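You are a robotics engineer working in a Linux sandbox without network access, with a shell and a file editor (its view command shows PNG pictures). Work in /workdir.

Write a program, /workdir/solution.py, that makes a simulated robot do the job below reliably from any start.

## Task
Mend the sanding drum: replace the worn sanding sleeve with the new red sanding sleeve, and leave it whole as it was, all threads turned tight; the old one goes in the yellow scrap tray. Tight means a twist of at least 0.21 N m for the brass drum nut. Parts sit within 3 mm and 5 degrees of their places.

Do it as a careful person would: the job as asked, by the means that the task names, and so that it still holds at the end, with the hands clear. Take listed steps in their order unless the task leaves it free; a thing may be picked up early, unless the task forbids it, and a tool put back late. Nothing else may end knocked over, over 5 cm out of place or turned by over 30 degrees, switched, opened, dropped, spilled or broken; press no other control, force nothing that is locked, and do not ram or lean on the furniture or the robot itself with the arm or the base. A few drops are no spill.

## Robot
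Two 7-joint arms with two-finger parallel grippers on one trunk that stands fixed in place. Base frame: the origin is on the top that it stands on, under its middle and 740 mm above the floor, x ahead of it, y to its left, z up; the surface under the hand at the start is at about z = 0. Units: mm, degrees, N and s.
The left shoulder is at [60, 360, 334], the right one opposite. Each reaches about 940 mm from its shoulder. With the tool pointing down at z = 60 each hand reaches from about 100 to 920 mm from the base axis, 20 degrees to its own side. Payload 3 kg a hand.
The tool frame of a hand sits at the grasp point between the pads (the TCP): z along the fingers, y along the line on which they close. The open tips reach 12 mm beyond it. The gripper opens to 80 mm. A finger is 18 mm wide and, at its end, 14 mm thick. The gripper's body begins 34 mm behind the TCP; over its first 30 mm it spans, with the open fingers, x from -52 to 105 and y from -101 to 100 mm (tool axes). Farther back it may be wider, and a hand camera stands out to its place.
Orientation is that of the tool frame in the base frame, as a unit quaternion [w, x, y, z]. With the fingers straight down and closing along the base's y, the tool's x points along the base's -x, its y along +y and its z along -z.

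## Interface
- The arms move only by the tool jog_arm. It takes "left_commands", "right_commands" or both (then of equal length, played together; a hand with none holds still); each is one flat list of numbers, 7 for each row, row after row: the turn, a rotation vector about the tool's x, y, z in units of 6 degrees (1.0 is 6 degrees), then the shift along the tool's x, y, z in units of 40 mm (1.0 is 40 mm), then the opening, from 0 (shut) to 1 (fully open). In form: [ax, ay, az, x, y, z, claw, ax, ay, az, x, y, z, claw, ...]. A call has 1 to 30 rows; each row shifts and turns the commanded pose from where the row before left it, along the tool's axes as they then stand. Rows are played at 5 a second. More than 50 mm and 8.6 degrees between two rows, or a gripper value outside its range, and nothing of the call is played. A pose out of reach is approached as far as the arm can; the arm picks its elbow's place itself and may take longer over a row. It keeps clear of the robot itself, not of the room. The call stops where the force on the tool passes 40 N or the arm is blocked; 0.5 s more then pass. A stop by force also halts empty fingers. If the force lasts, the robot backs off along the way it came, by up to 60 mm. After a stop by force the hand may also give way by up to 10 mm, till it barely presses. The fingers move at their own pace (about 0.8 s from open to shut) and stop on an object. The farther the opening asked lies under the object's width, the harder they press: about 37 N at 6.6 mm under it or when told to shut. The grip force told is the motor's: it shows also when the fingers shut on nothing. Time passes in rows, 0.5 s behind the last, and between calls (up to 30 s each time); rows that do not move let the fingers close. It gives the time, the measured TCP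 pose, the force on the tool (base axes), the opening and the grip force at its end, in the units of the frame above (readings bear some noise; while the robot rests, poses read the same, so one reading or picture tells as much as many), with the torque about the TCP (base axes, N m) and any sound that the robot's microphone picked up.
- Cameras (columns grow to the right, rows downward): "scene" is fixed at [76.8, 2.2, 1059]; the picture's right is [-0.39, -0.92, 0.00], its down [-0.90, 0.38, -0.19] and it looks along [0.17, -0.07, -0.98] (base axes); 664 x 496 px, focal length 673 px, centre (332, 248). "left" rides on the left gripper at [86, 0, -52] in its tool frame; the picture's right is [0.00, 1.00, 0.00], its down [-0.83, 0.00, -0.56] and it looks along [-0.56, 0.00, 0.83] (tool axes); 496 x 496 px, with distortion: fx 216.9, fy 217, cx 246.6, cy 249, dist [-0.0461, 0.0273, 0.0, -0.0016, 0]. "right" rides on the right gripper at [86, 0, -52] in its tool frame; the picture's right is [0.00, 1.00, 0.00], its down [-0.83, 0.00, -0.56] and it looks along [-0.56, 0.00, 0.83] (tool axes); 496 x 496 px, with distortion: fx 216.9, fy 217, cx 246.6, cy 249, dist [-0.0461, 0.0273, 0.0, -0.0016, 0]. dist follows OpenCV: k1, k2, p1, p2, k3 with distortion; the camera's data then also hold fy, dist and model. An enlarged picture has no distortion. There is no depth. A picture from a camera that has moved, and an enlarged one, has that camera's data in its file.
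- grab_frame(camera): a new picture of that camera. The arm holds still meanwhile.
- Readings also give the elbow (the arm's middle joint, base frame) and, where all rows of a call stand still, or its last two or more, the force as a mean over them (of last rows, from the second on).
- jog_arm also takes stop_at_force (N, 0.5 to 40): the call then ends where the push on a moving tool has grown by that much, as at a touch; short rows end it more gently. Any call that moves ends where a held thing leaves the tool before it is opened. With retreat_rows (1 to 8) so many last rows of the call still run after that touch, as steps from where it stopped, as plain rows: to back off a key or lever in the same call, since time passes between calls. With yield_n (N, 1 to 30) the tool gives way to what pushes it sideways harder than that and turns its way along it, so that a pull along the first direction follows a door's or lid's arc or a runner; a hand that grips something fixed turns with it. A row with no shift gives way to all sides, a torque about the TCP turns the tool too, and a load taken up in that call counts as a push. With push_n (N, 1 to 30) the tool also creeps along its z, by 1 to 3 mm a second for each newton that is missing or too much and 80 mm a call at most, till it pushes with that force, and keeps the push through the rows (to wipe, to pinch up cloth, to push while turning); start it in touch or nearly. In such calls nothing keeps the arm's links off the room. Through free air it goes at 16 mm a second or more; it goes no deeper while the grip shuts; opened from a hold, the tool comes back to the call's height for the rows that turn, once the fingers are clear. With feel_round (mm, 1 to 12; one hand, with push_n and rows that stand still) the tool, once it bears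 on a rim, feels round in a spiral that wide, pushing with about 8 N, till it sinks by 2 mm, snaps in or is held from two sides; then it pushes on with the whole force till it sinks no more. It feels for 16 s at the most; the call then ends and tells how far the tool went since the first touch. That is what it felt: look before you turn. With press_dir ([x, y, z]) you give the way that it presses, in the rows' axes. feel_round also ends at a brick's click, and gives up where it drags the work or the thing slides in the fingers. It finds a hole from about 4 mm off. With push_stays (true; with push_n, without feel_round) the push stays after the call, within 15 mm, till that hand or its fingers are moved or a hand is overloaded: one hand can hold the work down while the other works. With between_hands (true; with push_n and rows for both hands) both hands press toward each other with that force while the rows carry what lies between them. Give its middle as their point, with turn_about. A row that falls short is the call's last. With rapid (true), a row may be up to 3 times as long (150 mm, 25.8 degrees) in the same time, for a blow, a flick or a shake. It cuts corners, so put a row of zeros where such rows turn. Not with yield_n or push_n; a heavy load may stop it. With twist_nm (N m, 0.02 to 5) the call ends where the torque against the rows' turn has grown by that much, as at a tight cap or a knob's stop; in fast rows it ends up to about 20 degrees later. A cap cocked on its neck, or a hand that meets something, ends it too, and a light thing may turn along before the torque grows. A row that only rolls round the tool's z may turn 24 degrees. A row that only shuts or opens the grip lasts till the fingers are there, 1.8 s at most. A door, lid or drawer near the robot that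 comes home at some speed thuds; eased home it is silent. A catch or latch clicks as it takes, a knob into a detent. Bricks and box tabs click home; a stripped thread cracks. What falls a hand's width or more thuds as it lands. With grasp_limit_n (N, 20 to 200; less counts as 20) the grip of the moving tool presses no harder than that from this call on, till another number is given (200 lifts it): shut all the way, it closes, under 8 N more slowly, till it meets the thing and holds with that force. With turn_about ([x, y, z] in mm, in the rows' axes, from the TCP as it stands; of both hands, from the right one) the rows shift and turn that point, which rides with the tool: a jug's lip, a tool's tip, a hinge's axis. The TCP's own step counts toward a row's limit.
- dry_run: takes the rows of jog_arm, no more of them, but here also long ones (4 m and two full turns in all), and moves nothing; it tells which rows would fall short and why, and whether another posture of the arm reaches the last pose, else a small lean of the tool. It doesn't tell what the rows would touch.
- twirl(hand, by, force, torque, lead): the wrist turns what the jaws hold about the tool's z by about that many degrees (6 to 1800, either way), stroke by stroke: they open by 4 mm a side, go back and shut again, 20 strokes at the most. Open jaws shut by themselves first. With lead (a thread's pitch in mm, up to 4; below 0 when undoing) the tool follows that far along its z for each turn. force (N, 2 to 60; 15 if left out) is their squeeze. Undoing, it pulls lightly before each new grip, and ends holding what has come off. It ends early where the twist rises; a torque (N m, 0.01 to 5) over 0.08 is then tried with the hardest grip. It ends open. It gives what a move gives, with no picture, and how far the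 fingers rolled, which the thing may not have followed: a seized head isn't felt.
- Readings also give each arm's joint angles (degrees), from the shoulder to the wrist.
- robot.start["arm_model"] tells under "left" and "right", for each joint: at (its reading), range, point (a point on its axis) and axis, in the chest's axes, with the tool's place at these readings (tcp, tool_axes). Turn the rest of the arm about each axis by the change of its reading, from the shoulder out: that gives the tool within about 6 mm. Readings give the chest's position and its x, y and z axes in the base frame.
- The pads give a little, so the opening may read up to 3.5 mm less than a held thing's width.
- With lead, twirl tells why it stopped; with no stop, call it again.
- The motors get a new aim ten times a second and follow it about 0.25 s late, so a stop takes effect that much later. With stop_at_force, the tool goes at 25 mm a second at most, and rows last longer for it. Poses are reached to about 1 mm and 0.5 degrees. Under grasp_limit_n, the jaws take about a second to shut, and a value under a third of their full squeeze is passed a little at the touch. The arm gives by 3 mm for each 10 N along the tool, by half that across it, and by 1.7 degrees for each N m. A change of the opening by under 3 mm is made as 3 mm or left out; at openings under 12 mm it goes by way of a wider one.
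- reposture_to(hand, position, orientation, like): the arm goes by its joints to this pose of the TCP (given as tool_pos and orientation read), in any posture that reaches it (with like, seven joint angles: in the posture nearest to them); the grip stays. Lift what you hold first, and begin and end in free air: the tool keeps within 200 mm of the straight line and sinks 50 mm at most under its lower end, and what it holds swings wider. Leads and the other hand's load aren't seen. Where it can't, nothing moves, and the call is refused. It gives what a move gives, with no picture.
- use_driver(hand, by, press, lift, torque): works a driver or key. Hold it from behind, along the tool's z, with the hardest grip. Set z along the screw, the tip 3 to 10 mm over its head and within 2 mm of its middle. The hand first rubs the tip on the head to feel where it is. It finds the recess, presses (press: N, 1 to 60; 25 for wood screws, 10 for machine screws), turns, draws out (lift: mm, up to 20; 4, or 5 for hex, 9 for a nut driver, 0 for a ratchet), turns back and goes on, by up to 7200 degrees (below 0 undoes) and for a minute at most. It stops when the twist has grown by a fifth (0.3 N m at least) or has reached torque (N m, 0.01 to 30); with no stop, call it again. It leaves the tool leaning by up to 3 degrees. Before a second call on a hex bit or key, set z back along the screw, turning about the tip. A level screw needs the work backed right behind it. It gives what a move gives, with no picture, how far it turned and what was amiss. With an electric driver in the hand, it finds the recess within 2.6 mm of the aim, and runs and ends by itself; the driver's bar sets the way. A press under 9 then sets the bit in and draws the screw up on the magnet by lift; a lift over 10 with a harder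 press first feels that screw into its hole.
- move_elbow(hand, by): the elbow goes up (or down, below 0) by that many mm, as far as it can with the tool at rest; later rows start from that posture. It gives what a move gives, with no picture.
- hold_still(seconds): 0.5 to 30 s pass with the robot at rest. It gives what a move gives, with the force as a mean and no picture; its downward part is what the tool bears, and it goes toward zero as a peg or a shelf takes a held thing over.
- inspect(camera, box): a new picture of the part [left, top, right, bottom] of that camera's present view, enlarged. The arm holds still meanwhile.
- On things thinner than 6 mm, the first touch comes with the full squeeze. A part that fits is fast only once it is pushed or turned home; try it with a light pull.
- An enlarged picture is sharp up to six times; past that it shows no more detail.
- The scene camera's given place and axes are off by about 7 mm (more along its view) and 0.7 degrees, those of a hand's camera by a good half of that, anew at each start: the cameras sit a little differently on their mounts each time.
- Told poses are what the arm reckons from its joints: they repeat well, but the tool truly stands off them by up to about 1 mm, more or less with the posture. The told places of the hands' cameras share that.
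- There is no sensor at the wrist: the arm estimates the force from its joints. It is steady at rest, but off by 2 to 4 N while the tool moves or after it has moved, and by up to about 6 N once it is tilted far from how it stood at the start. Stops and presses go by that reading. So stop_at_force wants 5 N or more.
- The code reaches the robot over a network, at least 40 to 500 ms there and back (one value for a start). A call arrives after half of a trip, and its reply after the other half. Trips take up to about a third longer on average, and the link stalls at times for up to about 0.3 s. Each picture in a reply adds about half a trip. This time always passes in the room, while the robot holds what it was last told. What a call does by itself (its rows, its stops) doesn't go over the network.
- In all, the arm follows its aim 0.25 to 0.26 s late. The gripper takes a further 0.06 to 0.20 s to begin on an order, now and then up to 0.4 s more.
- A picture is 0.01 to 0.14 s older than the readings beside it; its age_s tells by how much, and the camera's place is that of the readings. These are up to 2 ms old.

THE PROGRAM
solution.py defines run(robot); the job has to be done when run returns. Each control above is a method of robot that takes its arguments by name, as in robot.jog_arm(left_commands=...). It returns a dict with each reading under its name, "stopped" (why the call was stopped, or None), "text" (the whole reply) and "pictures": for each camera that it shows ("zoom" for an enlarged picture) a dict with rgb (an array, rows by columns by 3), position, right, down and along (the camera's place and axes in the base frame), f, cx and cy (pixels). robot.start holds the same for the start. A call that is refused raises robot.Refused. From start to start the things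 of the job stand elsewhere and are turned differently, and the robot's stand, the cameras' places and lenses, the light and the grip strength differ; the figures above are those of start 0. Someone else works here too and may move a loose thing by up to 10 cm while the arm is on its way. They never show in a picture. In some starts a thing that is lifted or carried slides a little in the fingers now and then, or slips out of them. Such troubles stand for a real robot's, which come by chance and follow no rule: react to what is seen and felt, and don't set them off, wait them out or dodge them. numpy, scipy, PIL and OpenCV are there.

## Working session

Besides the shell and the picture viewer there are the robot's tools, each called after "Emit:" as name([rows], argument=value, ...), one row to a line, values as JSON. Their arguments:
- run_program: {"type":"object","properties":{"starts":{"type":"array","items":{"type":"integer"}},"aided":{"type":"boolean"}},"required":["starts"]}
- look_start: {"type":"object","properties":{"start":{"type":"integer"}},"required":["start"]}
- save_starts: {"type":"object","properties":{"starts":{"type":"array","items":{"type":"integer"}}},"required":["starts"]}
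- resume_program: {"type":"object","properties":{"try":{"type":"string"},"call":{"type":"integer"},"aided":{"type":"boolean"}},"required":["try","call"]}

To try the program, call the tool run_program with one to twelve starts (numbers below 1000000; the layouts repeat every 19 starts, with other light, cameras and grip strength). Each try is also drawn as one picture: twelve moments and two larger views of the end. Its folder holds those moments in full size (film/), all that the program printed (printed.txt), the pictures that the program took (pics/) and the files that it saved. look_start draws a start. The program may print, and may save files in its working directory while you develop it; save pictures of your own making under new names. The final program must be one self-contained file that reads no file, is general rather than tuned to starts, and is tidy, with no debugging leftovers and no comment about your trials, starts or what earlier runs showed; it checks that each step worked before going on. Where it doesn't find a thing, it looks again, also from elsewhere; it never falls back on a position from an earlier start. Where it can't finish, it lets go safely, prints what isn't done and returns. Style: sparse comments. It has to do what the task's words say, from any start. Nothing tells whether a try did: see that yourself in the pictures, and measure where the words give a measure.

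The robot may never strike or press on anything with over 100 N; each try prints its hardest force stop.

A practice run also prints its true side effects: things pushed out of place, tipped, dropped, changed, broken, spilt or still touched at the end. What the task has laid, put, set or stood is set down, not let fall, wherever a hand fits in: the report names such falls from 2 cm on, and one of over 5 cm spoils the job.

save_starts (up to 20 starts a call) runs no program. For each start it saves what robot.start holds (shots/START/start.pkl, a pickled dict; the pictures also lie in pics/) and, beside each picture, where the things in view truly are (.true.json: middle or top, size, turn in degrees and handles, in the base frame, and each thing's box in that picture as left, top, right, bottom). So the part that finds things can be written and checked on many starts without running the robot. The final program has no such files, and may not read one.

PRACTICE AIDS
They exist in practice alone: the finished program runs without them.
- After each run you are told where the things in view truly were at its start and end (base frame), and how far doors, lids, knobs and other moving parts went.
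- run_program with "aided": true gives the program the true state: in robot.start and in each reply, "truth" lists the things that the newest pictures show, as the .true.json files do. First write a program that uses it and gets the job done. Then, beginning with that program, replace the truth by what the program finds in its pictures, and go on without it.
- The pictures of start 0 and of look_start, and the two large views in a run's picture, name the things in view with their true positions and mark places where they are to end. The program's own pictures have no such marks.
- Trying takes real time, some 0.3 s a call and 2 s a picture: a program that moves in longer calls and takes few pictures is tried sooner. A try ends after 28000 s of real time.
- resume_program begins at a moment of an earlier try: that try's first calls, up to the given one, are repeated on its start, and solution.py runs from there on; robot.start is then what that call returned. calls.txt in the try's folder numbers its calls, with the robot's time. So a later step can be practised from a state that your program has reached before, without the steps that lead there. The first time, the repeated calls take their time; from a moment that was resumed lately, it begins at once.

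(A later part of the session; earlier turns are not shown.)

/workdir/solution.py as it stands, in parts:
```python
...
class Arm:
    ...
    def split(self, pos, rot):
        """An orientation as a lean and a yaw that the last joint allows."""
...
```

Emit:
run_program(starts=[100,101,102,103,104,105,106,107,108,109,110,111])

```text
start 100: the program ran to its end; ended at 710 s after 241 calls; force stops 0; side effects: none; picture: runs/029_start100/film.png
truly, at the start (base frame, mm): sanding drum middle [272.0, 34.0, 77.0], turned -87.0 degrees; new red sanding sleeve middle [273.0, -181.0, 37.0], turned -56.0 degrees; drum washer middle [271.0, 45.0, 117.0], turned -87.0 degrees; brass drum nut middle [271.0, 45.0, 131.0], turned -87.0 degrees; worn sanding sleeve middle [271.0, 45.0, 85.0], turned -87.0 degrees; yellow scrap tray top [310.0, 205.0, 16.0], turned -90.0 degrees; sanding drum leaflet middle [563.0, -17.0, 133.0], turned -88.0 degrees; yellow scrap tray middle [310.0, 205.0, 27.0], turned -90.0 degrees; blue sanding sleeve middle [350.0, -270.0, 37.0], turned -90.0 degrees
truly, at the end (base frame, mm): sanding drum middle [272.0, 34.0, 77.0], turned -87.0 degrees; new red sanding sleeve middle [272.0, 44.0, 85.0], turned -62.0 degrees; drum washer middle [272.0, 44.0, 117.0], turned -20.0 degrees; brass drum nut middle [271.0, 45.0, 131.0], turned -149.0 degrees; worn sanding sleeve middle [312.0, 204.0, 41.0], turned -51.0 degrees; yellow scrap tray top [310.0, 205.0, 16.0], turned -90.0 degrees; blue sanding sleeve middle [350.0, -270.0, 37.0], turned -90.0 degrees; yellow scrap tray middle [310.0, 205.0, 27.0], turned -90.0 degrees
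The drum has its red sleeve, the nut is tight and the worn sleeve is in the tray.

start 101: the program ran to its end; ended at 668 s after 245 calls; force stops 0; side effects: none; picture: runs/029_start101/film.png
truly, at the start (base frame, mm): sanding drum middle [236.0, 44.0, 77.0], turned -114.0 degrees; new red sanding sleeve middle [236.0, -129.0, 37.0], turned 110.0 degrees; drum washer middle [241.0, 54.0, 117.0], turned -114.0 degrees; brass drum nut middle [241.0, 54.0, 131.0], turned -114.0 degrees; worn sanding sleeve middle [241.0, 54.0, 85.0], turned -114.0 degrees; yellow scrap tray top [260.0, 255.0, 16.0], turned -90.0 degrees; sanding drum leaflet middle [533.0, 109.0, 133.0], turned -85.0 degrees; yellow scrap tray middle [260.0, 255.0, 27.0], turned -90.0 degrees
truly, at the end (base frame, mm): sanding drum middle [237.0, 45.0, 77.0], turned -114.0 degrees; new red sanding sleeve middle [241.0, 55.0, 85.0], turned 110.0 degrees; drum washer middle [242.0, 55.0, 117.0], turned -85.0 degrees; brass drum nut middle [241.0, 55.0, 131.0], turned -32.0 degrees; worn sanding sleeve middle [260.0, 255.0, 41.0], turned -72.0 degrees; yellow scrap tray top [260.0, 255.0, 16.0], turned -90.0 degrees; sanding drum leaflet middle [533.0, 109.0, 133.0], turned -85.0 degrees; blue sanding sleeve middle [300.0, -220.0, 37.0], turned -90.0 degrees; yellow scrap tray middle [260.0, 255.0, 27.0], turned -90.0 degrees
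The drum has its red sleeve, the nut is tight and the worn sleeve is in the tray.

start 102: the program ran to its end; ended at 735 s after 421 calls; force stops 0; side effects: none; picture: runs/029_start102/film.png
truly, at the start (base frame, mm): sanding drum middle [286.0, -111.0, 77.0], turned -74.0 degrees; new red sanding sleeve middle [151.0, -250.0, 37.0], turned -101.0 degrees; drum washer middle [283.0, -100.0, 117.0], turned -74.0 degrees; brass drum nut middle [283.0, -100.0, 131.0], turned -74.0 degrees; worn sanding sleeve middle [283.0, -100.0, 85.0], turned -74.0 degrees; yellow scrap tray top [260.0, 155.0, 16.0], turned -90.0 degrees; sanding drum leaflet middle [538.0, -144.0, 133.0], turned -94.0 degrees; blue sanding sleeve middle [300.0, -320.0, 37.0], turned -90.0 degrees
truly, at the end (base frame, mm): sanding drum middle [286.0, -110.0, 77.0], turned -74.0 degrees; new red sanding sleeve middle [283.0, -100.0, 85.0], turned -102.0 degrees; drum washer middle [282.0, -100.0, 117.0], turned -55.0 degrees; brass drum nut middle [283.0, -100.0, 131.0], turned -61.0 degrees; worn sanding sleeve middle [260.0, 155.0, 41.0], turned -20.0 degrees; yellow scrap tray top [260.0, 155.0, 16.0], turned -90.0 degrees; sanding drum leaflet middle [538.0, -144.0, 133.0], turned -94.0 degrees; blue sanding sleeve middle [300.0, -320.0, 37.0], turned -90.0 degrees
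The drum has its red sleeve, the nut is tight and the worn sleeve is in the tray.

start 103: the program ran to its end; ended at 708 s after 265 calls; force stops 0; side effects: none; picture: runs/029_start103/film.png
truly, at the start (base frame, mm): sanding drum middle [262.0, 48.0, 77.0], turned -77.0 degrees; new red sanding sleeve middle [126.0, -147.0, 34.0], turned 39.0 degrees; drum washer middle [260.0, 59.0, 117.0], turned -77.0 degrees; brass drum nut middle [260.0, 59.0, 131.0], turned -77.0 degrees; worn sanding sleeve middle [260.0, 59.0, 85.0], turned -77.0 degrees; yellow scrap tray top [260.0, 255.0, 16.0], turned -90.0 degrees; sanding drum leaflet middle [501.0, 66.0, 133.0], turned -89.0 degrees; yellow scrap tray middle [260.0, 255.0, 27.0], turned -90.0 degrees
truly, at the end (base frame, mm): sanding drum middle [262.0, 48.0, 77.0], turned -77.0 degrees; new red sanding sleeve middle [260.0, 59.0, 85.0], turned 32.0 degrees; drum washer middle [260.0, 58.0, 117.0], turned 174.0 degrees; brass drum nut middle [260.0, 59.0, 131.0], turned -151.0 degrees; worn sanding sleeve middle [260.0, 254.0, 41.0], turned -39.0 degrees; yellow scrap tray top [260.0, 255.0, 16.0], turned -90.0 degrees; blue sanding sleeve middle [300.0, -220.0, 37.0], turned -90.0 degrees; sanding drum leaflet middle [501.0, 66.0, 133.0], turned -89.0 degrees; yellow scrap tray middle [260.0, 255.0, 27.0], turned -90.0 degrees
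The drum has its red sleeve, the nut is tight and the worn sleeve is in the tray.

start 104: the program ran to its end; ended at 767 s after 239 calls; force stops 1, the hardest at 40 N; side effects: none; picture: runs/029_start104/film.png
truly, at the start (base frame, mm): sanding drum middle [240.0, 45.0, 77.0], turned -105.0 degrees; new red sanding sleeve middle [176.0, -183.0, 37.0], turned 21.0 degrees; drum washer middle [243.0, 56.0, 117.0], turned -105.0 degrees; brass drum nut middle [243.0, 56.0, 131.0], turned -105.0 degrees; worn sanding sleeve middle [243.0, 56.0, 85.0], turned -105.0 degrees; yellow scrap tray top [259.0, 252.0, 16.0], turned -90.0 degrees; sanding drum leaflet middle [524.0, -60.0, 133.0], turned -86.0 degrees; blue sanding sleeve middle [302.0, -223.0, 37.0], turned -90.0 degrees; sanding drum board middle [261.0, 27.0, 6.0], turned -90.0 degrees
truly, at the end (base frame, mm): sanding drum middle [240.0, 47.0, 77.0], turned -105.0 degrees; new red sanding sleeve middle [243.0, 57.0, 85.0], turned 23.0 degrees; drum washer middle [244.0, 57.0, 117.0], turned -107.0 degrees; brass drum nut middle [243.0, 57.0, 131.0], turned 163.0 degrees; worn sanding sleeve middle [260.0, 253.0, 41.0], turned -64.0 degrees; blue sanding sleeve middle [302.0, -223.0, 37.0], turned -90.0 degrees; sanding drum leaflet middle [524.0, -60.0, 133.0], turned -86.0 degrees; yellow scrap tray middle [259.0, 252.0, 27.0], turned -90.0 degrees
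The drum has its red sleeve, the nut is tight and the worn sleeve is in the tray.

start 105: the program ran to its end; ended at 753 s after 300 calls; force stops 0; side effects: none; picture: runs/029_start105/film.png
truly, at the start (base frame, mm): sanding drum middle [275.0, -20.0, 77.0], turned -94.0 degrees; new red sanding sleeve middle [149.0, -235.0, 37.0], turned -88.0 degrees; drum washer middle [276.0, -9.0, 117.0], turned -94.0 degrees; brass drum nut middle [276.0, -9.0, 131.0], turned -94.0 degrees; worn sanding sleeve middle [276.0, -9.0, 85.0], turned -94.0 degrees; yellow scrap tray top [260.0, 205.0, 16.0], turned -90.0 degrees; sanding drum leaflet middle [536.0, -49.0, 133.0], turned -79.0 degrees; blue sanding sleeve middle [300.0, -270.0, 37.0], turned -90.0 degrees
truly, at the end (base frame, mm): sanding drum middle [275.0, -20.0, 77.0], turned -94.0 degrees; new red sanding sleeve middle [276.0, -9.0, 85.0], turned -87.0 degrees; drum washer middle [276.0, -10.0, 117.0], turned -122.0 degrees; brass drum nut middle [275.0, -9.0, 131.0], turned 20.0 degrees; worn sanding sleeve middle [261.0, 204.0, 41.0], turned -53.0 degrees; yellow scrap tray top [260.0, 205.0, 16.0], turned -90.0 degrees; blue sanding sleeve middle [300.0, -270.0, 37.0], turned -90.0 degrees; sanding drum leaflet middle [536.0, -49.0, 133.0], turned -79.0 degrees
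The drum has its red sleeve, the nut is tight and the worn sleeve is in the tray.

start 106: the program ran to its end; ended at 820 s after 248 calls; force stops 0; side effects: none; picture: runs/029_start106/film.png
truly, at the start (base frame, mm): sanding drum middle [337.0, 69.0, 77.0], turned -86.0 degrees; new red sanding sleeve middle [296.0, -76.0, 37.0], turned -180.0 degrees; drum washer middle [337.0, 80.0, 117.0], turned -86.0 degrees; brass drum nut middle [337.0, 80.0, 131.0], turned -86.0 degrees; worn sanding sleeve middle [337.0, 80.0, 85.0], turned -86.0 degrees; yellow scrap tray top [310.0, 255.0, 16.0], turned -90.0 degrees; sanding drum leaflet middle [588.0, 73.0, 133.0], turned -98.0 degrees; yellow scrap tray middle [310.0, 255.0, 27.0], turned -90.0 degrees; blue sanding sleeve middle [350.0, -220.0, 37.0], turned -90.0 degrees
truly, at the end (base frame, mm): sanding drum middle [337.0, 70.0, 77.0], turned -86.0 degrees; new red sanding sleeve middle [336.0, 80.0, 85.0], turned 179.0 degrees; drum washer middle [336.0, 80.0, 117.0], turned 3.0 degrees; brass drum nut middle [336.0, 81.0, 131.0], turned -79.0 degrees; worn sanding sleeve middle [310.0, 255.0, 41.0], turned -49.0 degrees; yellow scrap tray top [310.0, 255.0, 16.0], turned -90.0 degrees; blue sanding sleeve middle [350.0, -220.0, 37.0], turned -90.0 degrees; yellow scrap tray middle [310.0, 255.0, 27.0], turned -90.0 degrees; sanding drum leaflet middle [588.0, 73.0, 133.0], turned -98.0 degrees
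The drum has its red sleeve, the nut is tight and the worn sleeve is in the tray.

start 107: the program ran to its end; ended at 790 s after 493 calls; force stops 0; side effects: none; picture: runs/029_start107/film.png
truly, at the start (base frame, mm): sanding drum middle [328.0, -40.0, 77.0], turned -42.0 degrees; new red sanding sleeve middle [174.0, -246.0, 33.0], turned 67.0 degrees; drum washer middle [320.0, -32.0, 117.0], turned -42.0 degrees; brass drum nut middle [320.0, -32.0, 131.0], turned -42.0 degrees; worn sanding sleeve middle [320.0, -32.0, 85.0], turned -42.0 degrees; yellow scrap tray top [310.0, 205.0, 16.0], turned -90.0 degrees; sanding drum leaflet middle [574.0, -66.0, 133.0], turned -96.0 degrees; yellow scrap tray middle [310.0, 205.0, 27.0], turned -90.0 degrees; blue sanding sleeve middle [350.0, -270.0, 37.0], turned -90.0 degrees
truly, at the end (base frame, mm): sanding drum middle [328.0, -40.0, 77.0], turned -42.0 degrees; new red sanding sleeve middle [320.0, -33.0, 85.0], turned 62.0 degrees; drum washer middle [320.0, -33.0, 117.0], turned 23.0 degrees; brass drum nut middle [320.0, -32.0, 131.0], turned 12.0 degrees; worn sanding sleeve middle [311.0, 204.0, 41.0], turned 9.0 degrees; yellow scrap tray top [310.0, 205.0, 16.0], turned -90.0 degrees; blue sanding sleeve middle [350.0, -270.0, 37.0], turned -90.0 degrees; yellow scrap tray middle [310.0, 205.0, 27.0], turned -90.0 degrees; sanding drum leaflet middle [574.0, -66.0, 133.0], turned -96.0 degrees
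The drum has its red sleeve, the nut is tight and the worn sleeve is in the tray.

start 108: the program ran to its end; ended at 749 s after 240 calls; force stops 0; side effects: none; picture: runs/029_start108/film.png
truly, at the start (base frame, mm): sanding drum middle [253.0, -46.0, 77.0], turned -77.0 degrees; new red sanding sleeve middle [187.0, -237.0, 37.0], turned -29.0 degrees; drum washer middle [251.0, -35.0, 117.0], turned -77.0 degrees; brass drum nut middle [251.0, -35.0, 131.0], turned -77.0 degrees; worn sanding sleeve middle [251.0, -35.0, 85.0], turned -77.0 degrees; sanding drum leaflet middle [535.0, -123.0, 133.0], turned -84.0 degrees; blue sanding sleeve middle [311.0, -265.0, 37.0], turned -88.0 degrees
truly, at the end (base frame, mm): sanding drum middle [253.0, -45.0, 77.0], turned -77.0 degrees; new red sanding sleeve middle [251.0, -34.0, 85.0], turned -29.0 degrees; drum washer middle [251.0, -35.0, 117.0], turned -27.0 degrees; brass drum nut middle [251.0, -34.0, 131.0], turned -62.0 degrees; worn sanding sleeve middle [259.0, 209.0, 41.0], turned -37.0 degrees; sanding drum leaflet middle [535.0, -123.0, 133.0], turned -84.0 degrees; blue sanding sleeve middle [311.0, -265.0, 37.0], turned -88.0 degrees
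The drum has its red sleeve, the nut is tight and the worn sleeve is in the tray.

start 109: the program ran to its end; ended at 731 s after 342 calls; force stops 0; side effects: none; picture: runs/029_start109/film.png
truly, at the start (base frame, mm): sanding drum middle [254.0, -109.0, 77.0], turned -77.0 degrees; new red sanding sleeve middle [124.0, -182.0, 33.0], turned 25.0 degrees; drum washer middle [251.0, -98.0, 117.0], turned -77.0 degrees; brass drum nut middle [251.0, -98.0, 131.0], turned -77.0 degrees; worn sanding sleeve middle [251.0, -98.0, 85.0], turned -77.0 degrees; yellow scrap tray top [260.0, 155.0, 16.0], turned -90.0 degrees; sanding drum leaflet middle [515.0, -62.0, 133.0], turned -95.0 degrees; blue sanding sleeve middle [300.0, -320.0, 37.0], turned -90.0 degrees
truly, at the end (base frame, mm): sanding drum middle [254.0, -109.0, 77.0], turned -77.0 degrees; new red sanding sleeve middle [251.0, -98.0, 85.0], turned 23.0 degrees; drum washer middle [252.0, -97.0, 117.0], turned -104.0 degrees; brass drum nut middle [251.0, -98.0, 131.0], turned 79.0 degrees; worn sanding sleeve middle [261.0, 155.0, 41.0], turned -42.0 degrees; yellow scrap tray top [260.0, 155.0, 16.0], turned -90.0 degrees; blue sanding sleeve middle [300.0, -320.0, 37.0], turned -90.0 degrees; sanding drum leaflet middle [515.0, -62.0, 133.0], turned -95.0 degrees
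The drum has its red sleeve, the nut is tight and the worn sleeve is in the tray.

start 110: the program ran to its end; ended at 726 s after 245 calls; force stops 0; side effects: none; picture: runs/029_start110/film.png
truly, at the start (base frame, mm): sanding drum middle [336.0, -43.0, 77.0], turned -91.0 degrees; new red sanding sleeve middle [225.0, -126.0, 37.0], turned -121.0 degrees; drum washer middle [336.0, -32.0, 117.0], turned -91.0 degrees; brass drum nut middle [336.0, -32.0, 131.0], turned -91.0 degrees; worn sanding sleeve middle [336.0, -32.0, 85.0], turned -91.0 degrees; yellow scrap tray top [308.0, 176.0, 16.0], turned -89.0 degrees; sanding drum leaflet middle [590.0, -114.0, 133.0], turned -91.0 degrees; blue sanding sleeve middle [359.0, -298.0, 37.0], turned -89.0 degrees
truly, at the end (base frame, mm): sanding drum middle [335.0, -42.0, 77.0], turned -91.0 degrees; new red sanding sleeve middle [335.0, -31.0, 85.0], turned -121.0 degrees; drum washer middle [335.0, -32.0, 117.0], turned 130.0 degrees; brass drum nut middle [336.0, -31.0, 131.0], turned -9.0 degrees; worn sanding sleeve middle [309.0, 175.0, 41.0], turned -41.0 degrees; yellow scrap tray top [308.0, 176.0, 16.0], turned -89.0 degrees; blue sanding sleeve middle [359.0, -298.0, 37.0], turned -89.0 degrees; sanding drum leaflet middle [590.0, -114.0, 133.0], turned -91.0 degrees
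The drum has its red sleeve, the nut is tight and the worn sleeve is in the tray.

start 111: the program ran to its end; ended at 785 s after 284 calls; force stops 0; side effects: none; picture: runs/029_start111/film.png
truly, at the start (base frame, mm): sanding drum middle [326.0, -123.0, 77.0], turned -100.0 degrees; new red sanding sleeve middle [208.0, -67.0, 37.0], turned 115.0 degrees; drum washer middle [328.0, -113.0, 117.0], turned -100.0 degrees; brass drum nut middle [328.0, -113.0, 131.0], turned -100.0 degrees; worn sanding sleeve middle [328.0, -113.0, 85.0], turned -100.0 degrees; yellow scrap tray top [310.0, 105.0, 16.0], turned -90.0 degrees; sanding drum leaflet middle [581.0, -17.0, 133.0], turned -88.0 degrees; blue sanding sleeve middle [350.0, -370.0, 37.0], turned -90.0 degrees
truly, at the end (base frame, mm): sanding drum middle [326.0, -123.0, 77.0], turned -100.0 degrees; new red sanding sleeve middle [327.0, -113.0, 85.0], turned 114.0 degrees; drum washer middle [327.0, -112.0, 117.0], turned -99.0 degrees; brass drum nut middle [328.0, -113.0, 131.0], turned 164.0 degrees; worn sanding sleeve middle [309.0, 106.0, 41.0], turned -53.0 degrees; yellow scrap tray top [310.0, 105.0, 16.0], turned -90.0 degrees; blue sanding sleeve middle [350.0, -370.0, 37.0], turned -90.0 degrees
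The drum has its red sleeve, the nut is tight and the worn sleeve is in the tray.
```

```bash
cd /workdir; cp solution.py dev/final_029.py; wc -l solution.py; tail -5 solution.py; ls runs/029_start104; grep -c . runs/029_start104/calls.txt; awk '{print $4}' runs/029_start104/calls.txt | sort | uniq -c
```

```text
1519 solution.py
    except (Trouble, robot.Refused) as trouble:
        print(f"Stopped: {trouble}. Not done: {', '.join(name for name, _ in steps)}.")
        with suppress(Trouble, robot.Refused):
            mender.empty_hands()
    mender.withdraw()
calls.txt
film
film.png
pics
printed.txt
solution.py
239
     37 dry_run
     54 inspect
    138 jog_arm
      3 move_elbow
      7 twirl
```

View /workdir/runs/029_start104/film.png

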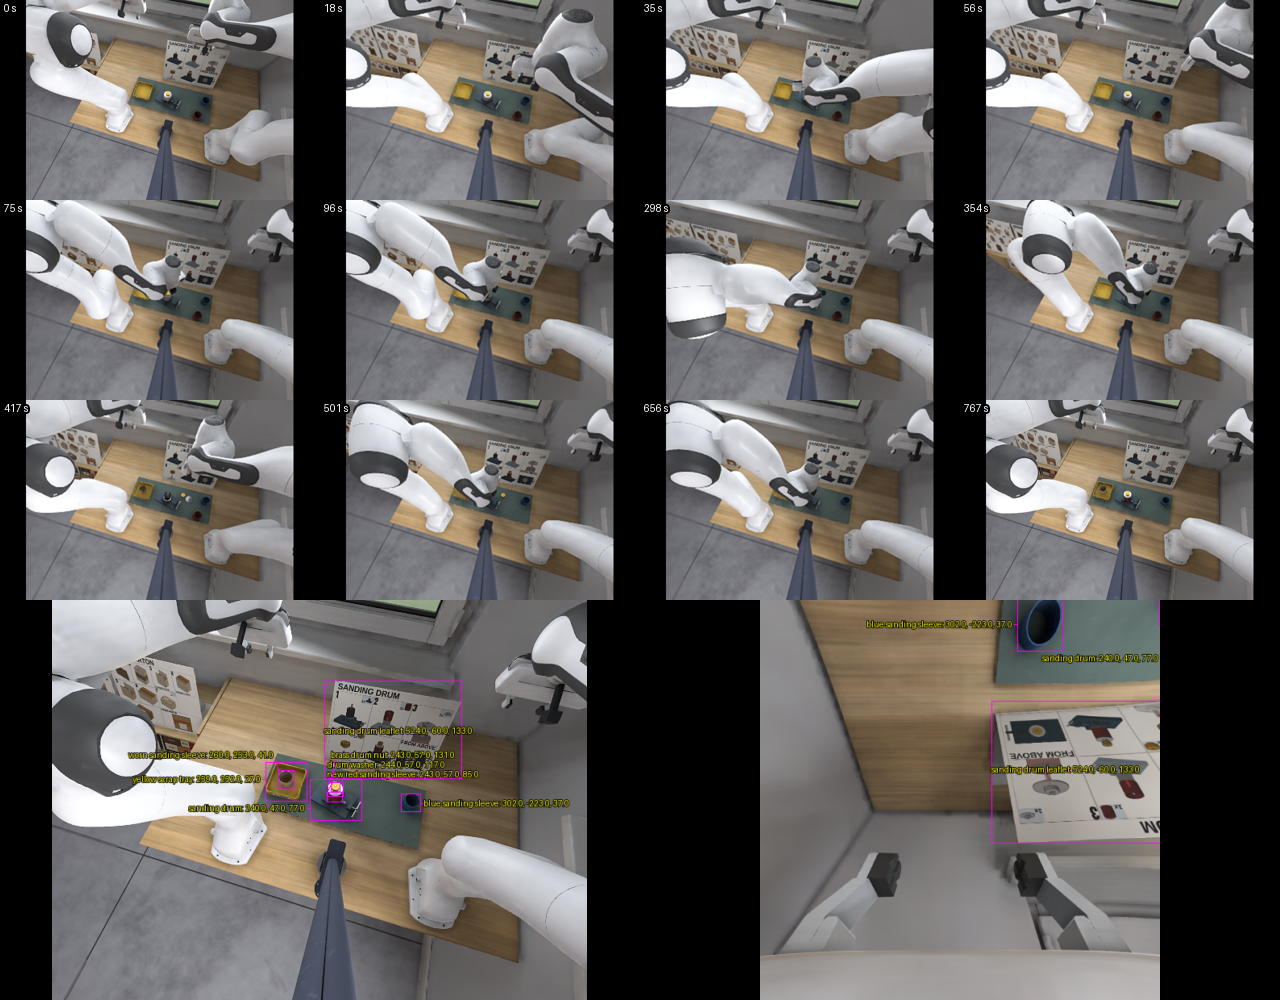

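Emit:
run_program(starts=[112,113,114,115,116,117,118,2001,3002,4003,5004,6005])

```text
start 112: the program ran to its end; ended at 744 s after 427 calls; force stops 0; side effects: none; picture: runs/030_start112/film.png
truly, at the start (base frame, mm): sanding drum middle [326.0, -40.0, 77.0], turned -69.0 degrees; new red sanding sleeve middle [177.0, -243.0, 34.0], turned -20.0 degrees; drum washer middle [322.0, -29.0, 117.0], turned -69.0 degrees; brass drum nut middle [322.0, -29.0, 131.0], turned -69.0 degrees; worn sanding sleeve middle [322.0, -29.0, 85.0], turned -69.0 degrees; yellow scrap tray top [310.0, 205.0, 16.0], turned -90.0 degrees; blue sanding sleeve middle [350.0, -270.0, 37.0], turned -90.0 degrees; sanding drum leaflet middle [565.0, -60.0, 133.0], turned -87.0 degrees; yellow scrap tray middle [310.0, 205.0, 27.0], turned -90.0 degrees; sanding drum board middle [310.0, -20.0, 6.0], turned -90.0 degrees
truly, at the end (base frame, mm): sanding drum middle [325.0, -39.0, 77.0], turned -69.0 degrees; new red sanding sleeve middle [321.0, -29.0, 85.0], turned -24.0 degrees; drum washer middle [321.0, -29.0, 117.0], turned 51.0 degrees; brass drum nut middle [322.0, -29.0, 131.0], turned -126.0 degrees; worn sanding sleeve middle [311.0, 204.0, 41.0], turned -18.0 degrees; yellow scrap tray top [310.0, 205.0, 16.0], turned -90.0 degrees; blue sanding sleeve middle [350.0, -270.0, 37.0], turned -90.0 degrees; yellow scrap tray middle [310.0, 205.0, 27.0], turned -90.0 degrees; sanding drum leaflet middle [565.0, -60.0, 133.0], turned -87.0 degrees
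The drum has its red sleeve, the nut is tight and the worn sleeve is in the tray.

start 113: the program ran to its end; ended at 695 s after 236 calls; force stops 0; side effects: none; picture: runs/030_start113/film.png
truly, at the start (base frame, mm): sanding drum middle [268.0, 19.0, 77.0], turned -98.0 degrees; new red sanding sleeve middle [268.0, -159.0, 37.0], turned -177.0 degrees; drum washer middle [269.0, 30.0, 117.0], turned -98.0 degrees; brass drum nut middle [269.0, 30.0, 131.0], turned -98.0 degrees; worn sanding sleeve middle [269.0, 30.0, 85.0], turned -98.0 degrees; yellow scrap tray top [310.0, 205.0, 16.0], turned -90.0 degrees; sanding drum leaflet middle [577.0, -96.0, 133.0], turned -90.0 degrees; blue sanding sleeve middle [350.0, -270.0, 37.0], turned -90.0 degrees; yellow scrap tray middle [310.0, 205.0, 27.0], turned -90.0 degrees
truly, at the end (base frame, mm): sanding drum middle [267.0, 18.0, 77.0], turned -98.0 degrees; new red sanding sleeve middle [269.0, 30.0, 85.0], turned -177.0 degrees; drum washer middle [268.0, 30.0, 117.0], turned -155.0 degrees; brass drum nut middle [269.0, 29.0, 131.0], turned -12.0 degrees; worn sanding sleeve middle [311.0, 203.0, 41.0], turned -62.0 degrees; yellow scrap tray top [310.0, 205.0, 16.0], turned -90.0 degrees; blue sanding sleeve middle [350.0, -270.0, 37.0], turned -90.0 degrees; sanding drum leaflet middle [577.0, -96.0, 133.0], turned -90.0 degrees; yellow scrap tray middle [310.0, 205.0, 27.0], turned -90.0 degrees
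The drum has its red sleeve, the nut is tight and the worn sleeve is in the tray.

start 114: the program ran to its end; ended at 980 s after 399 calls; force stops 0; side effects: none; picture: runs/030_start114/film.png
truly, at the start (base frame, mm): sanding drum middle [319.0, -49.0, 77.0], turned -74.0 degrees; new red sanding sleeve middle [198.0, -227.0, 37.0], turned 91.0 degrees; drum washer middle [316.0, -38.0, 117.0], turned -74.0 degrees; brass drum nut middle [316.0, -38.0, 131.0], turned -74.0 degrees; worn sanding sleeve middle [316.0, -38.0, 85.0], turned -74.0 degrees; yellow scrap tray top [310.0, 205.0, 16.0], turned -90.0 degrees; sanding drum leaflet middle [581.0, 60.0, 133.0], turned -83.0 degrees; blue sanding sleeve middle [350.0, -270.0, 37.0], turned -90.0 degrees; yellow scrap tray middle [310.0, 205.0, 27.0], turned -90.0 degrees
truly, at the end (base frame, mm): sanding drum middle [319.0, -49.0, 77.0], turned -74.0 degrees; new red sanding sleeve middle [316.0, -39.0, 85.0], turned 93.0 degrees; drum washer middle [315.0, -39.0, 117.0], turned -67.0 degrees; brass drum nut middle [316.0, -38.0, 131.0], turned 168.0 degrees; worn sanding sleeve middle [311.0, 204.0, 41.0], turned -26.0 degrees; yellow scrap tray top [310.0, 205.0, 16.0], turned -90.0 degrees; blue sanding sleeve middle [350.0, -270.0, 37.0], turned -90.0 degrees; yellow scrap tray middle [310.0, 205.0, 27.0], turned -90.0 degrees; sanding drum leaflet middle [581.0, 60.0, 133.0], turned -83.0 degrees
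The drum has its red sleeve, the nut is tight and the worn sleeve is in the tray.

start 115: the program ran to its end; ended at 701 s after 296 calls; force stops 0; side effects: none; picture: runs/030_start115/film.png
truly, at the start (base frame, mm): sanding drum middle [302.0, -120.0, 77.0], turned -94.0 degrees; drum washer middle [303.0, -109.0, 117.0], turned -94.0 degrees; brass drum nut middle [303.0, -109.0, 131.0], turned -94.0 degrees; worn sanding sleeve middle [303.0, -109.0, 85.0], turned -94.0 degrees; yellow scrap tray top [260.0, 205.0, 16.0], turned -90.0 degrees; sanding drum leaflet middle [530.0, 71.0, 133.0], turned -97.0 degrees; blue sanding sleeve middle [300.0, -270.0, 37.0], turned -90.0 degrees; second window sash middle [854.0, 159.0, 825.0], turned to 0.0 degrees (shut 0.0, open 80.0)
truly, at the end (base frame, mm): sanding drum middle [302.0, -119.0, 77.0], turned -94.0 degrees; new red sanding sleeve middle [303.0, -108.0, 85.0], turned 28.0 degrees; drum washer middle [303.0, -108.0, 117.0], turned -97.0 degrees; brass drum nut middle [303.0, -108.0, 131.0], turned 2.0 degrees; worn sanding sleeve middle [260.0, 205.0, 41.0], turned -45.0 degrees; yellow scrap tray top [260.0, 205.0, 16.0], turned -90.0 degrees; blue sanding sleeve middle [300.0, -270.0, 37.0], turned -90.0 degrees; sanding drum leaflet middle [530.0, 71.0, 133.0], turned -97.0 degrees
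truly, parts that move: second window sash turns from 0 (shut) to 80 (open) degrees: 0 at the start, 0 to 0 on the way, 0 at the end
The drum has its red sleeve, the nut is tight and the worn sleeve is in the tray.

start 116: the program ran to its end; ended at 764 s after 426 calls; force stops 0; side effects: none; picture: runs/030_start116/film.png
truly, at the start (base frame, mm): sanding drum middle [332.0, -27.0, 77.0], turned -104.0 degrees; new red sanding sleeve middle [175.0, -179.0, 33.0], turned 118.0 degrees; drum washer middle [335.0, -17.0, 117.0], turned -104.0 degrees; brass drum nut middle [335.0, -17.0, 131.0], turned -104.0 degrees; worn sanding sleeve middle [335.0, -17.0, 85.0], turned -104.0 degrees; yellow scrap tray top [310.0, 205.0, 16.0], turned -90.0 degrees; sanding drum leaflet middle [580.0, -5.0, 133.0], turned -99.0 degrees; yellow scrap tray middle [310.0, 205.0, 27.0], turned -90.0 degrees
truly, at the end (base frame, mm): sanding drum middle [332.0, -27.0, 77.0], turned -104.0 degrees; new red sanding sleeve middle [335.0, -16.0, 85.0], turned 117.0 degrees; drum washer middle [334.0, -17.0, 117.0], turned -66.0 degrees; brass drum nut middle [335.0, -16.0, 131.0], turned -58.0 degrees; worn sanding sleeve middle [309.0, 205.0, 41.0], turned -50.0 degrees; yellow scrap tray top [310.0, 205.0, 16.0], turned -90.0 degrees; blue sanding sleeve middle [350.0, -270.0, 37.0], turned -90.0 degrees; yellow scrap tray middle [310.0, 205.0, 27.0], turned -90.0 degrees
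The drum has its red sleeve, the nut is tight and the worn sleeve is in the tray.

start 117: the program ran to its end; ended at 720 s after 256 calls; force stops 0; side effects: none; picture: runs/030_start117/film.png
truly, at the start (base frame, mm): sanding drum middle [320.0, -64.0, 77.0], turned -63.0 degrees; new red sanding sleeve middle [176.0, -122.0, 33.0], turned -118.0 degrees; drum washer middle [315.0, -54.0, 117.0], turned -63.0 degrees; brass drum nut middle [315.0, -54.0, 131.0], turned -63.0 degrees; worn sanding sleeve middle [315.0, -54.0, 85.0], turned -63.0 degrees; yellow scrap tray top [310.0, 205.0, 16.0], turned -90.0 degrees; sanding drum leaflet middle [566.0, 36.0, 133.0], turned -95.0 degrees; blue sanding sleeve middle [350.0, -270.0, 37.0], turned -90.0 degrees
truly, at the end (base frame, mm): sanding drum middle [320.0, -63.0, 77.0], turned -63.0 degrees; new red sanding sleeve middle [314.0, -53.0, 85.0], turned 169.0 degrees; drum washer middle [315.0, -53.0, 117.0], turned -58.0 degrees; brass drum nut middle [315.0, -53.0, 131.0], turned -172.0 degrees; worn sanding sleeve middle [310.0, 205.0, 41.0], turned -10.0 degrees; yellow scrap tray top [310.0, 205.0, 16.0], turned -90.0 degrees; blue sanding sleeve middle [350.0, -270.0, 37.0], turned -90.0 degrees; yellow scrap tray middle [310.0, 205.0, 27.0], turned -90.0 degrees
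The drum has its red sleeve, the nut is tight and the worn sleeve is in the tray.

start 118: the program ran to its end; ended at 690 s after 236 calls; force stops 0; side effects: none; picture: runs/030_start118/film.png
truly, at the start (base frame, mm): sanding drum middle [339.0, 1.0, 77.0], turned -105.0 degrees; new red sanding sleeve middle [289.0, -176.0, 37.0], turned 132.0 degrees; drum washer middle [342.0, 12.0, 117.0], turned -105.0 degrees; brass drum nut middle [342.0, 12.0, 131.0], turned -105.0 degrees; worn sanding sleeve middle [342.0, 12.0, 85.0], turned -105.0 degrees; yellow scrap tray top [310.0, 205.0, 16.0], turned -90.0 degrees; sanding drum leaflet middle [567.0, 119.0, 133.0], turned -86.0 degrees; blue sanding sleeve middle [350.0, -270.0, 37.0], turned -90.0 degrees; yellow scrap tray middle [310.0, 205.0, 27.0], turned -90.0 degrees; sanding drum board middle [310.0, -20.0, 6.0], turned -90.0 degrees
truly, at the end (base frame, mm): sanding drum middle [339.0, 1.0, 77.0], turned -105.0 degrees; new red sanding sleeve middle [342.0, 13.0, 85.0], turned 131.0 degrees; drum washer middle [341.0, 12.0, 117.0], turned -76.0 degrees; brass drum nut middle [342.0, 12.0, 131.0], turned 109.0 degrees; worn sanding sleeve middle [311.0, 204.0, 41.0], turned -69.0 degrees; yellow scrap tray top [310.0, 205.0, 16.0], turned -90.0 degrees; blue sanding sleeve middle [350.0, -270.0, 37.0], turned -90.0 degrees; sanding drum leaflet middle [567.0, 119.0, 133.0], turned -86.0 degrees; yellow scrap tray middle [310.0, 205.0, 27.0], turned -90.0 degrees
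The drum has its red sleeve, the nut is tight and the worn sleeve is in the tray.

start 2001: the program ran to its end; ended at 697 s after 236 calls; force stops 0; side effects: none; picture: runs/030_start2001/film.png
truly, at the start (base frame, mm): sanding drum middle [236.0, 44.0, 77.0], turned -114.0 degrees; new red sanding sleeve middle [236.0, -129.0, 37.0], turned 110.0 degrees; drum washer middle [241.0, 54.0, 117.0], turned -114.0 degrees; brass drum nut middle [241.0, 54.0, 131.0], turned -114.0 degrees; worn sanding sleeve middle [241.0, 54.0, 85.0], turned -114.0 degrees; yellow scrap tray top [260.0, 255.0, 16.0], turned -90.0 degrees; sanding drum leaflet middle [533.0, 109.0, 133.0], turned -85.0 degrees; yellow scrap tray middle [260.0, 255.0, 27.0], turned -90.0 degrees; blue sanding sleeve middle [300.0, -220.0, 37.0], turned -90.0 degrees
truly, at the end (base frame, mm): sanding drum middle [236.0, 44.0, 77.0], turned -114.0 degrees; new red sanding sleeve middle [241.0, 54.0, 85.0], turned 111.0 degrees; drum washer middle [241.0, 54.0, 117.0], turned -144.0 degrees; brass drum nut middle [241.0, 54.0, 131.0], turned 161.0 degrees; worn sanding sleeve middle [261.0, 257.0, 41.0], turned -73.0 degrees; yellow scrap tray top [260.0, 255.0, 16.0], turned -90.0 degrees; sanding drum leaflet middle [533.0, 109.0, 133.0], turned -85.0 degrees; blue sanding sleeve middle [300.0, -220.0, 37.0], turned -90.0 degrees; yellow scrap tray middle [260.0, 255.0, 27.0], turned -90.0 degrees
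The drum has its red sleeve, the nut is tight and the worn sleeve is in the tray.

start 3002: the program ran to its end; ended at 754 s after 265 calls; force stops 1, the hardest at 43 N; side effects: none; picture: runs/030_start3002/film.png
truly, at the start (base frame, mm): sanding drum middle [319.0, -49.0, 77.0], turned -74.0 degrees; new red sanding sleeve middle [198.0, -227.0, 37.0], turned 91.0 degrees; drum washer middle [316.0, -39.0, 117.0], turned -74.0 degrees; brass drum nut middle [316.0, -39.0, 131.0], turned -74.0 degrees; worn sanding sleeve middle [316.0, -39.0, 85.0], turned -74.0 degrees; yellow scrap tray top [310.0, 205.0, 16.0], turned -90.0 degrees; blue sanding sleeve middle [350.0, -270.0, 37.0], turned -90.0 degrees; sanding drum leaflet middle [581.0, 60.0, 133.0], turned -83.0 degrees
truly, at the end (base frame, mm): sanding drum middle [319.0, -49.0, 77.0], turned -74.0 degrees; new red sanding sleeve middle [316.0, -38.0, 85.0], turned 95.0 degrees; drum washer middle [315.0, -39.0, 117.0], turned -100.0 degrees; brass drum nut middle [316.0, -39.0, 131.0], turned -115.0 degrees; worn sanding sleeve middle [311.0, 205.0, 41.0], turned -37.0 degrees; yellow scrap tray top [310.0, 205.0, 16.0], turned -90.0 degrees; blue sanding sleeve middle [350.0, -270.0, 37.0], turned -90.0 degrees; yellow scrap tray middle [310.0, 205.0, 27.0], turned -90.0 degrees
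The drum has its red sleeve, the nut is tight and the worn sleeve is in the tray.

start 4003: the program ran to its end; ended at 714 s after 272 calls; force stops 0; side effects: none; picture: runs/030_start4003/film.png
truly, at the start (base frame, mm): sanding drum middle [253.0, -46.0, 77.0], turned -77.0 degrees; new red sanding sleeve middle [187.0, -237.0, 37.0], turned -29.0 degrees; drum washer middle [251.0, -35.0, 117.0], turned -77.0 degrees; brass drum nut middle [251.0, -35.0, 131.0], turned -77.0 degrees; worn sanding sleeve middle [251.0, -35.0, 85.0], turned -77.0 degrees; yellow scrap tray top [258.0, 209.0, 16.0], turned -88.0 degrees; sanding drum leaflet middle [535.0, -123.0, 133.0], turned -84.0 degrees; yellow scrap tray middle [258.0, 209.0, 27.0], turned -88.0 degrees
truly, at the end (base frame, mm): sanding drum middle [253.0, -45.0, 77.0], turned -77.0 degrees; new red sanding sleeve middle [250.0, -35.0, 85.0], turned -29.0 degrees; drum washer middle [250.0, -35.0, 117.0], turned -46.0 degrees; brass drum nut middle [250.0, -34.0, 131.0], turned -90.0 degrees; worn sanding sleeve middle [258.0, 208.0, 41.0], turned -37.0 degrees; sanding drum leaflet middle [535.0, -123.0, 133.0], turned -84.0 degrees; blue sanding sleeve middle [311.0, -265.0, 37.0], turned -88.0 degrees
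The drum has its red sleeve, the nut is tight and the worn sleeve is in the tray.

start 5004: the program ran to its end; ended at 926 s after 468 calls; force stops 0; side effects: none; picture: runs/030_start5004/film.png
truly, at the start (base frame, mm): sanding drum middle [286.0, -111.0, 77.0], turned -74.0 degrees; drum washer middle [283.0, -100.0, 117.0], turned -74.0 degrees; brass drum nut middle [283.0, -100.0, 131.0], turned -74.0 degrees; worn sanding sleeve middle [283.0, -100.0, 85.0], turned -74.0 degrees; yellow scrap tray top [260.0, 155.0, 16.0], turned -90.0 degrees; sanding drum leaflet middle [538.0, -144.0, 133.0], turned -94.0 degrees; blue sanding sleeve middle [300.0, -320.0, 37.0], turned -90.0 degrees
truly, at the end (base frame, mm): sanding drum middle [286.0, -110.0, 77.0], turned -73.0 degrees; new red sanding sleeve middle [284.0, -100.0, 85.0], turned -100.0 degrees; drum washer middle [284.0, -100.0, 117.0], turned -53.0 degrees; brass drum nut middle [283.0, -100.0, 131.0], turned -151.0 degrees; worn sanding sleeve middle [261.0, 156.0, 41.0], turned -20.0 degrees; yellow scrap tray top [260.0, 155.0, 16.0], turned -90.0 degrees; sanding drum leaflet middle [538.0, -144.0, 133.0], turned -94.0 degrees; blue sanding sleeve middle [300.0, -320.0, 37.0], turned -90.0 degrees
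The drum has its red sleeve, the nut is tight and the worn sleeve is in the tray.

start 6005: the program ran to its end; ended at 768 s after 277 calls; force stops 0; side effects: none; picture: runs/030_start6005/film.png
truly, at the start (base frame, mm): sanding drum middle [302.0, -120.0, 77.0], turned -94.0 degrees; new red sanding sleeve middle [175.0, 22.0, 37.0], turned 28.0 degrees; drum washer middle [303.0, -109.0, 117.0], turned -94.0 degrees; brass drum nut middle [303.0, -109.0, 131.0], turned -94.0 degrees; worn sanding sleeve middle [303.0, -109.0, 85.0], turned -94.0 degrees; yellow scrap tray top [260.0, 205.0, 16.0], turned -90.0 degrees; sanding drum leaflet middle [530.0, 71.0, 133.0], turned -97.0 degrees; yellow scrap tray middle [260.0, 205.0, 27.0], turned -90.0 degrees
truly, at the end (base frame, mm): sanding drum middle [302.0, -119.0, 77.0], turned -94.0 degrees; new red sanding sleeve middle [303.0, -108.0, 85.0], turned 27.0 degrees; drum washer middle [303.0, -107.0, 117.0], turned -124.0 degrees; brass drum nut middle [303.0, -108.0, 131.0], turned 148.0 degrees; worn sanding sleeve middle [261.0, 205.0, 41.0], turned -40.0 degrees; yellow scrap tray top [260.0, 205.0, 16.0], turned -90.0 degrees; blue sanding sleeve middle [300.0, -270.0, 37.0], turned -90.0 degrees; sanding drum leaflet middle [530.0, 71.0, 133.0], turned -97.0 degrees
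The drum has its red sleeve, the nut is tight and the worn sleeve is in the tray.
```

```bash
cd /workdir; cmp solution.py dev/final_029.py && echo same; for r in runs/029_start* runs/030_start*; do echo "$(basename $r) slips=$(grep -c hold_still $r/calls.txt) at=$(grep hold_still $r/calls.txt | awk '{print $1"@"$2}' | paste -sd,) twirls=$(grep -c twirl $r/calls.txt) reposture=$(grep -c reposture $r/calls.txt) pics=$(grep -c inspect $r/calls.txt) last=$(tail -1 $r/calls.txt)"; done; cat dev/hook_twist.py
python3 - <<'EOF'
import glob
from PIL import Image, ImageDraw
rs = sorted(glob.glob('/workdir/runs/029_start*') + glob.glob('/workdir/runs/030_start*'))
M = Image.new('RGB', (6 * 240, 4 * 240))
for i, r in enumerate(rs):
    im = Image.open(sorted(glob.glob(r + '/pics/*.png'))[-1]).convert('RGB').resize((240, 240))
    ImageDraw.Draw(im).text((4, 4), r.split('_')[-1], fill=(255, 255, 0))
    M.paste(im, (i % 6 * 240, i // 6 * 240))
M.save('/workdir/pics/ends.png')
EOF
```

```text
same
029_start100 slips=0 at= twirls=6 reposture=0 pics=54 last=241 709.5 s jog_arm
029_start101 slips=0 at= twirls=6 reposture=0 pics=57 last=245 668.4 s jog_arm
029_start102 slips=0 at= twirls=7 reposture=0 pics=54 last=421 735.0 s jog_arm
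029_start103 slips=1 at=182@440.6 twirls=6 reposture=0 pics=58 last=265 707.8 s jog_arm
029_start104 slips=0 at= twirls=7 reposture=0 pics=54 last=239 766.5 s jog_arm
029_start105 slips=0 at= twirls=6 reposture=0 pics=55 last=298 752.7 s jog_arm
029_start106 slips=0 at= twirls=7 reposture=0 pics=54 last=248 819.5 s jog_arm
029_start107 slips=0 at= twirls=6 reposture=0 pics=55 last=488 789.6 s move_elbow
029_start108 slips=0 at= twirls=6 reposture=0 pics=54 last=240 748.9 s jog_arm
029_start109 slips=0 at= twirls=7 reposture=0 pics=54 last=342 731.3 s jog_arm
029_start110 slips=0 at= twirls=7 reposture=0 pics=55 last=245 726.1 s jog_arm
029_start111 slips=1 at=204@501.1 twirls=7 reposture=0 pics=59 last=284 784.8 s jog_arm
030_start112 slips=0 at= twirls=7 reposture=0 pics=54 last=427 744.3 s move_elbow
030_start113 slips=0 at= twirls=6 reposture=0 pics=54 last=236 694.9 s jog_arm
030_start114 slips=3 at=77@303.5,115@362.7,334@719.6 twirls=6 reposture=0 pics=84 last=399 979.6 s jog_arm
030_start115 slips=1 at=231@454.9 twirls=7 reposture=0 pics=58 last=296 701.2 s jog_arm
030_start116 slips=3 at=266@393.8,311@453.9,357@512.2 twirls=7 reposture=0 pics=67 last=424 763.8 s jog_arm
030_start117 slips=0 at= twirls=7 reposture=0 pics=57 last=256 719.7 s jog_arm
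030_start118 slips=0 at= twirls=6 reposture=0 pics=55 last=236 690.2 s jog_arm
030_start2001 slips=0 at= twirls=7 reposture=0 pics=54 last=236 696.6 s jog_arm
030_start3002 slips=1 at=115@365.2 twirls=7 reposture=0 pics=58 last=265 754.1 s jog_arm
030_start4003 slips=2 at=164@411.3,183@435.7 twirls=6 reposture=0 pics=61 last=272 714.1 s jog_arm
030_start5004 slips=0 at= twirls=8 reposture=0 pics=55 last=468 926.2 s jog_arm
030_start6005 slips=0 at= twirls=6 reposture=0 pics=54 last=277 768.3 s jog_arm


_withdraw = Mender.withdraw
def withdraw(self):
    if NUT in self.bench.mounted and TRUTH and RED in self.bench.mounted:
        arm = min(self.arms, key=lambda a: a.pos[2])
        pos = at(self.bench.drum, 190); arm.opening = 50
        self.go(arm, pos, down(arm.easy_yaw(pos))); self.look_at_drum(arm)
        arm.move(at(self.bench.drum, 140), step=10)
        rel = lambda: (arm.wide(), TRUTH[NAMES['nut']]['yaw'] - TRUTH['sanding drum']['yaw'])[1]
        before = rel()
        self.wrench(arm, 0.75); self.wrench(arm, 0.75)
        print('further', (before - rel() + 180) % 360 - 180, 'deg', 'ff', arm.squeeze)
        self.let_go(arm, 50)
    _withdraw(self)
Mender.withdraw = withdraw
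```

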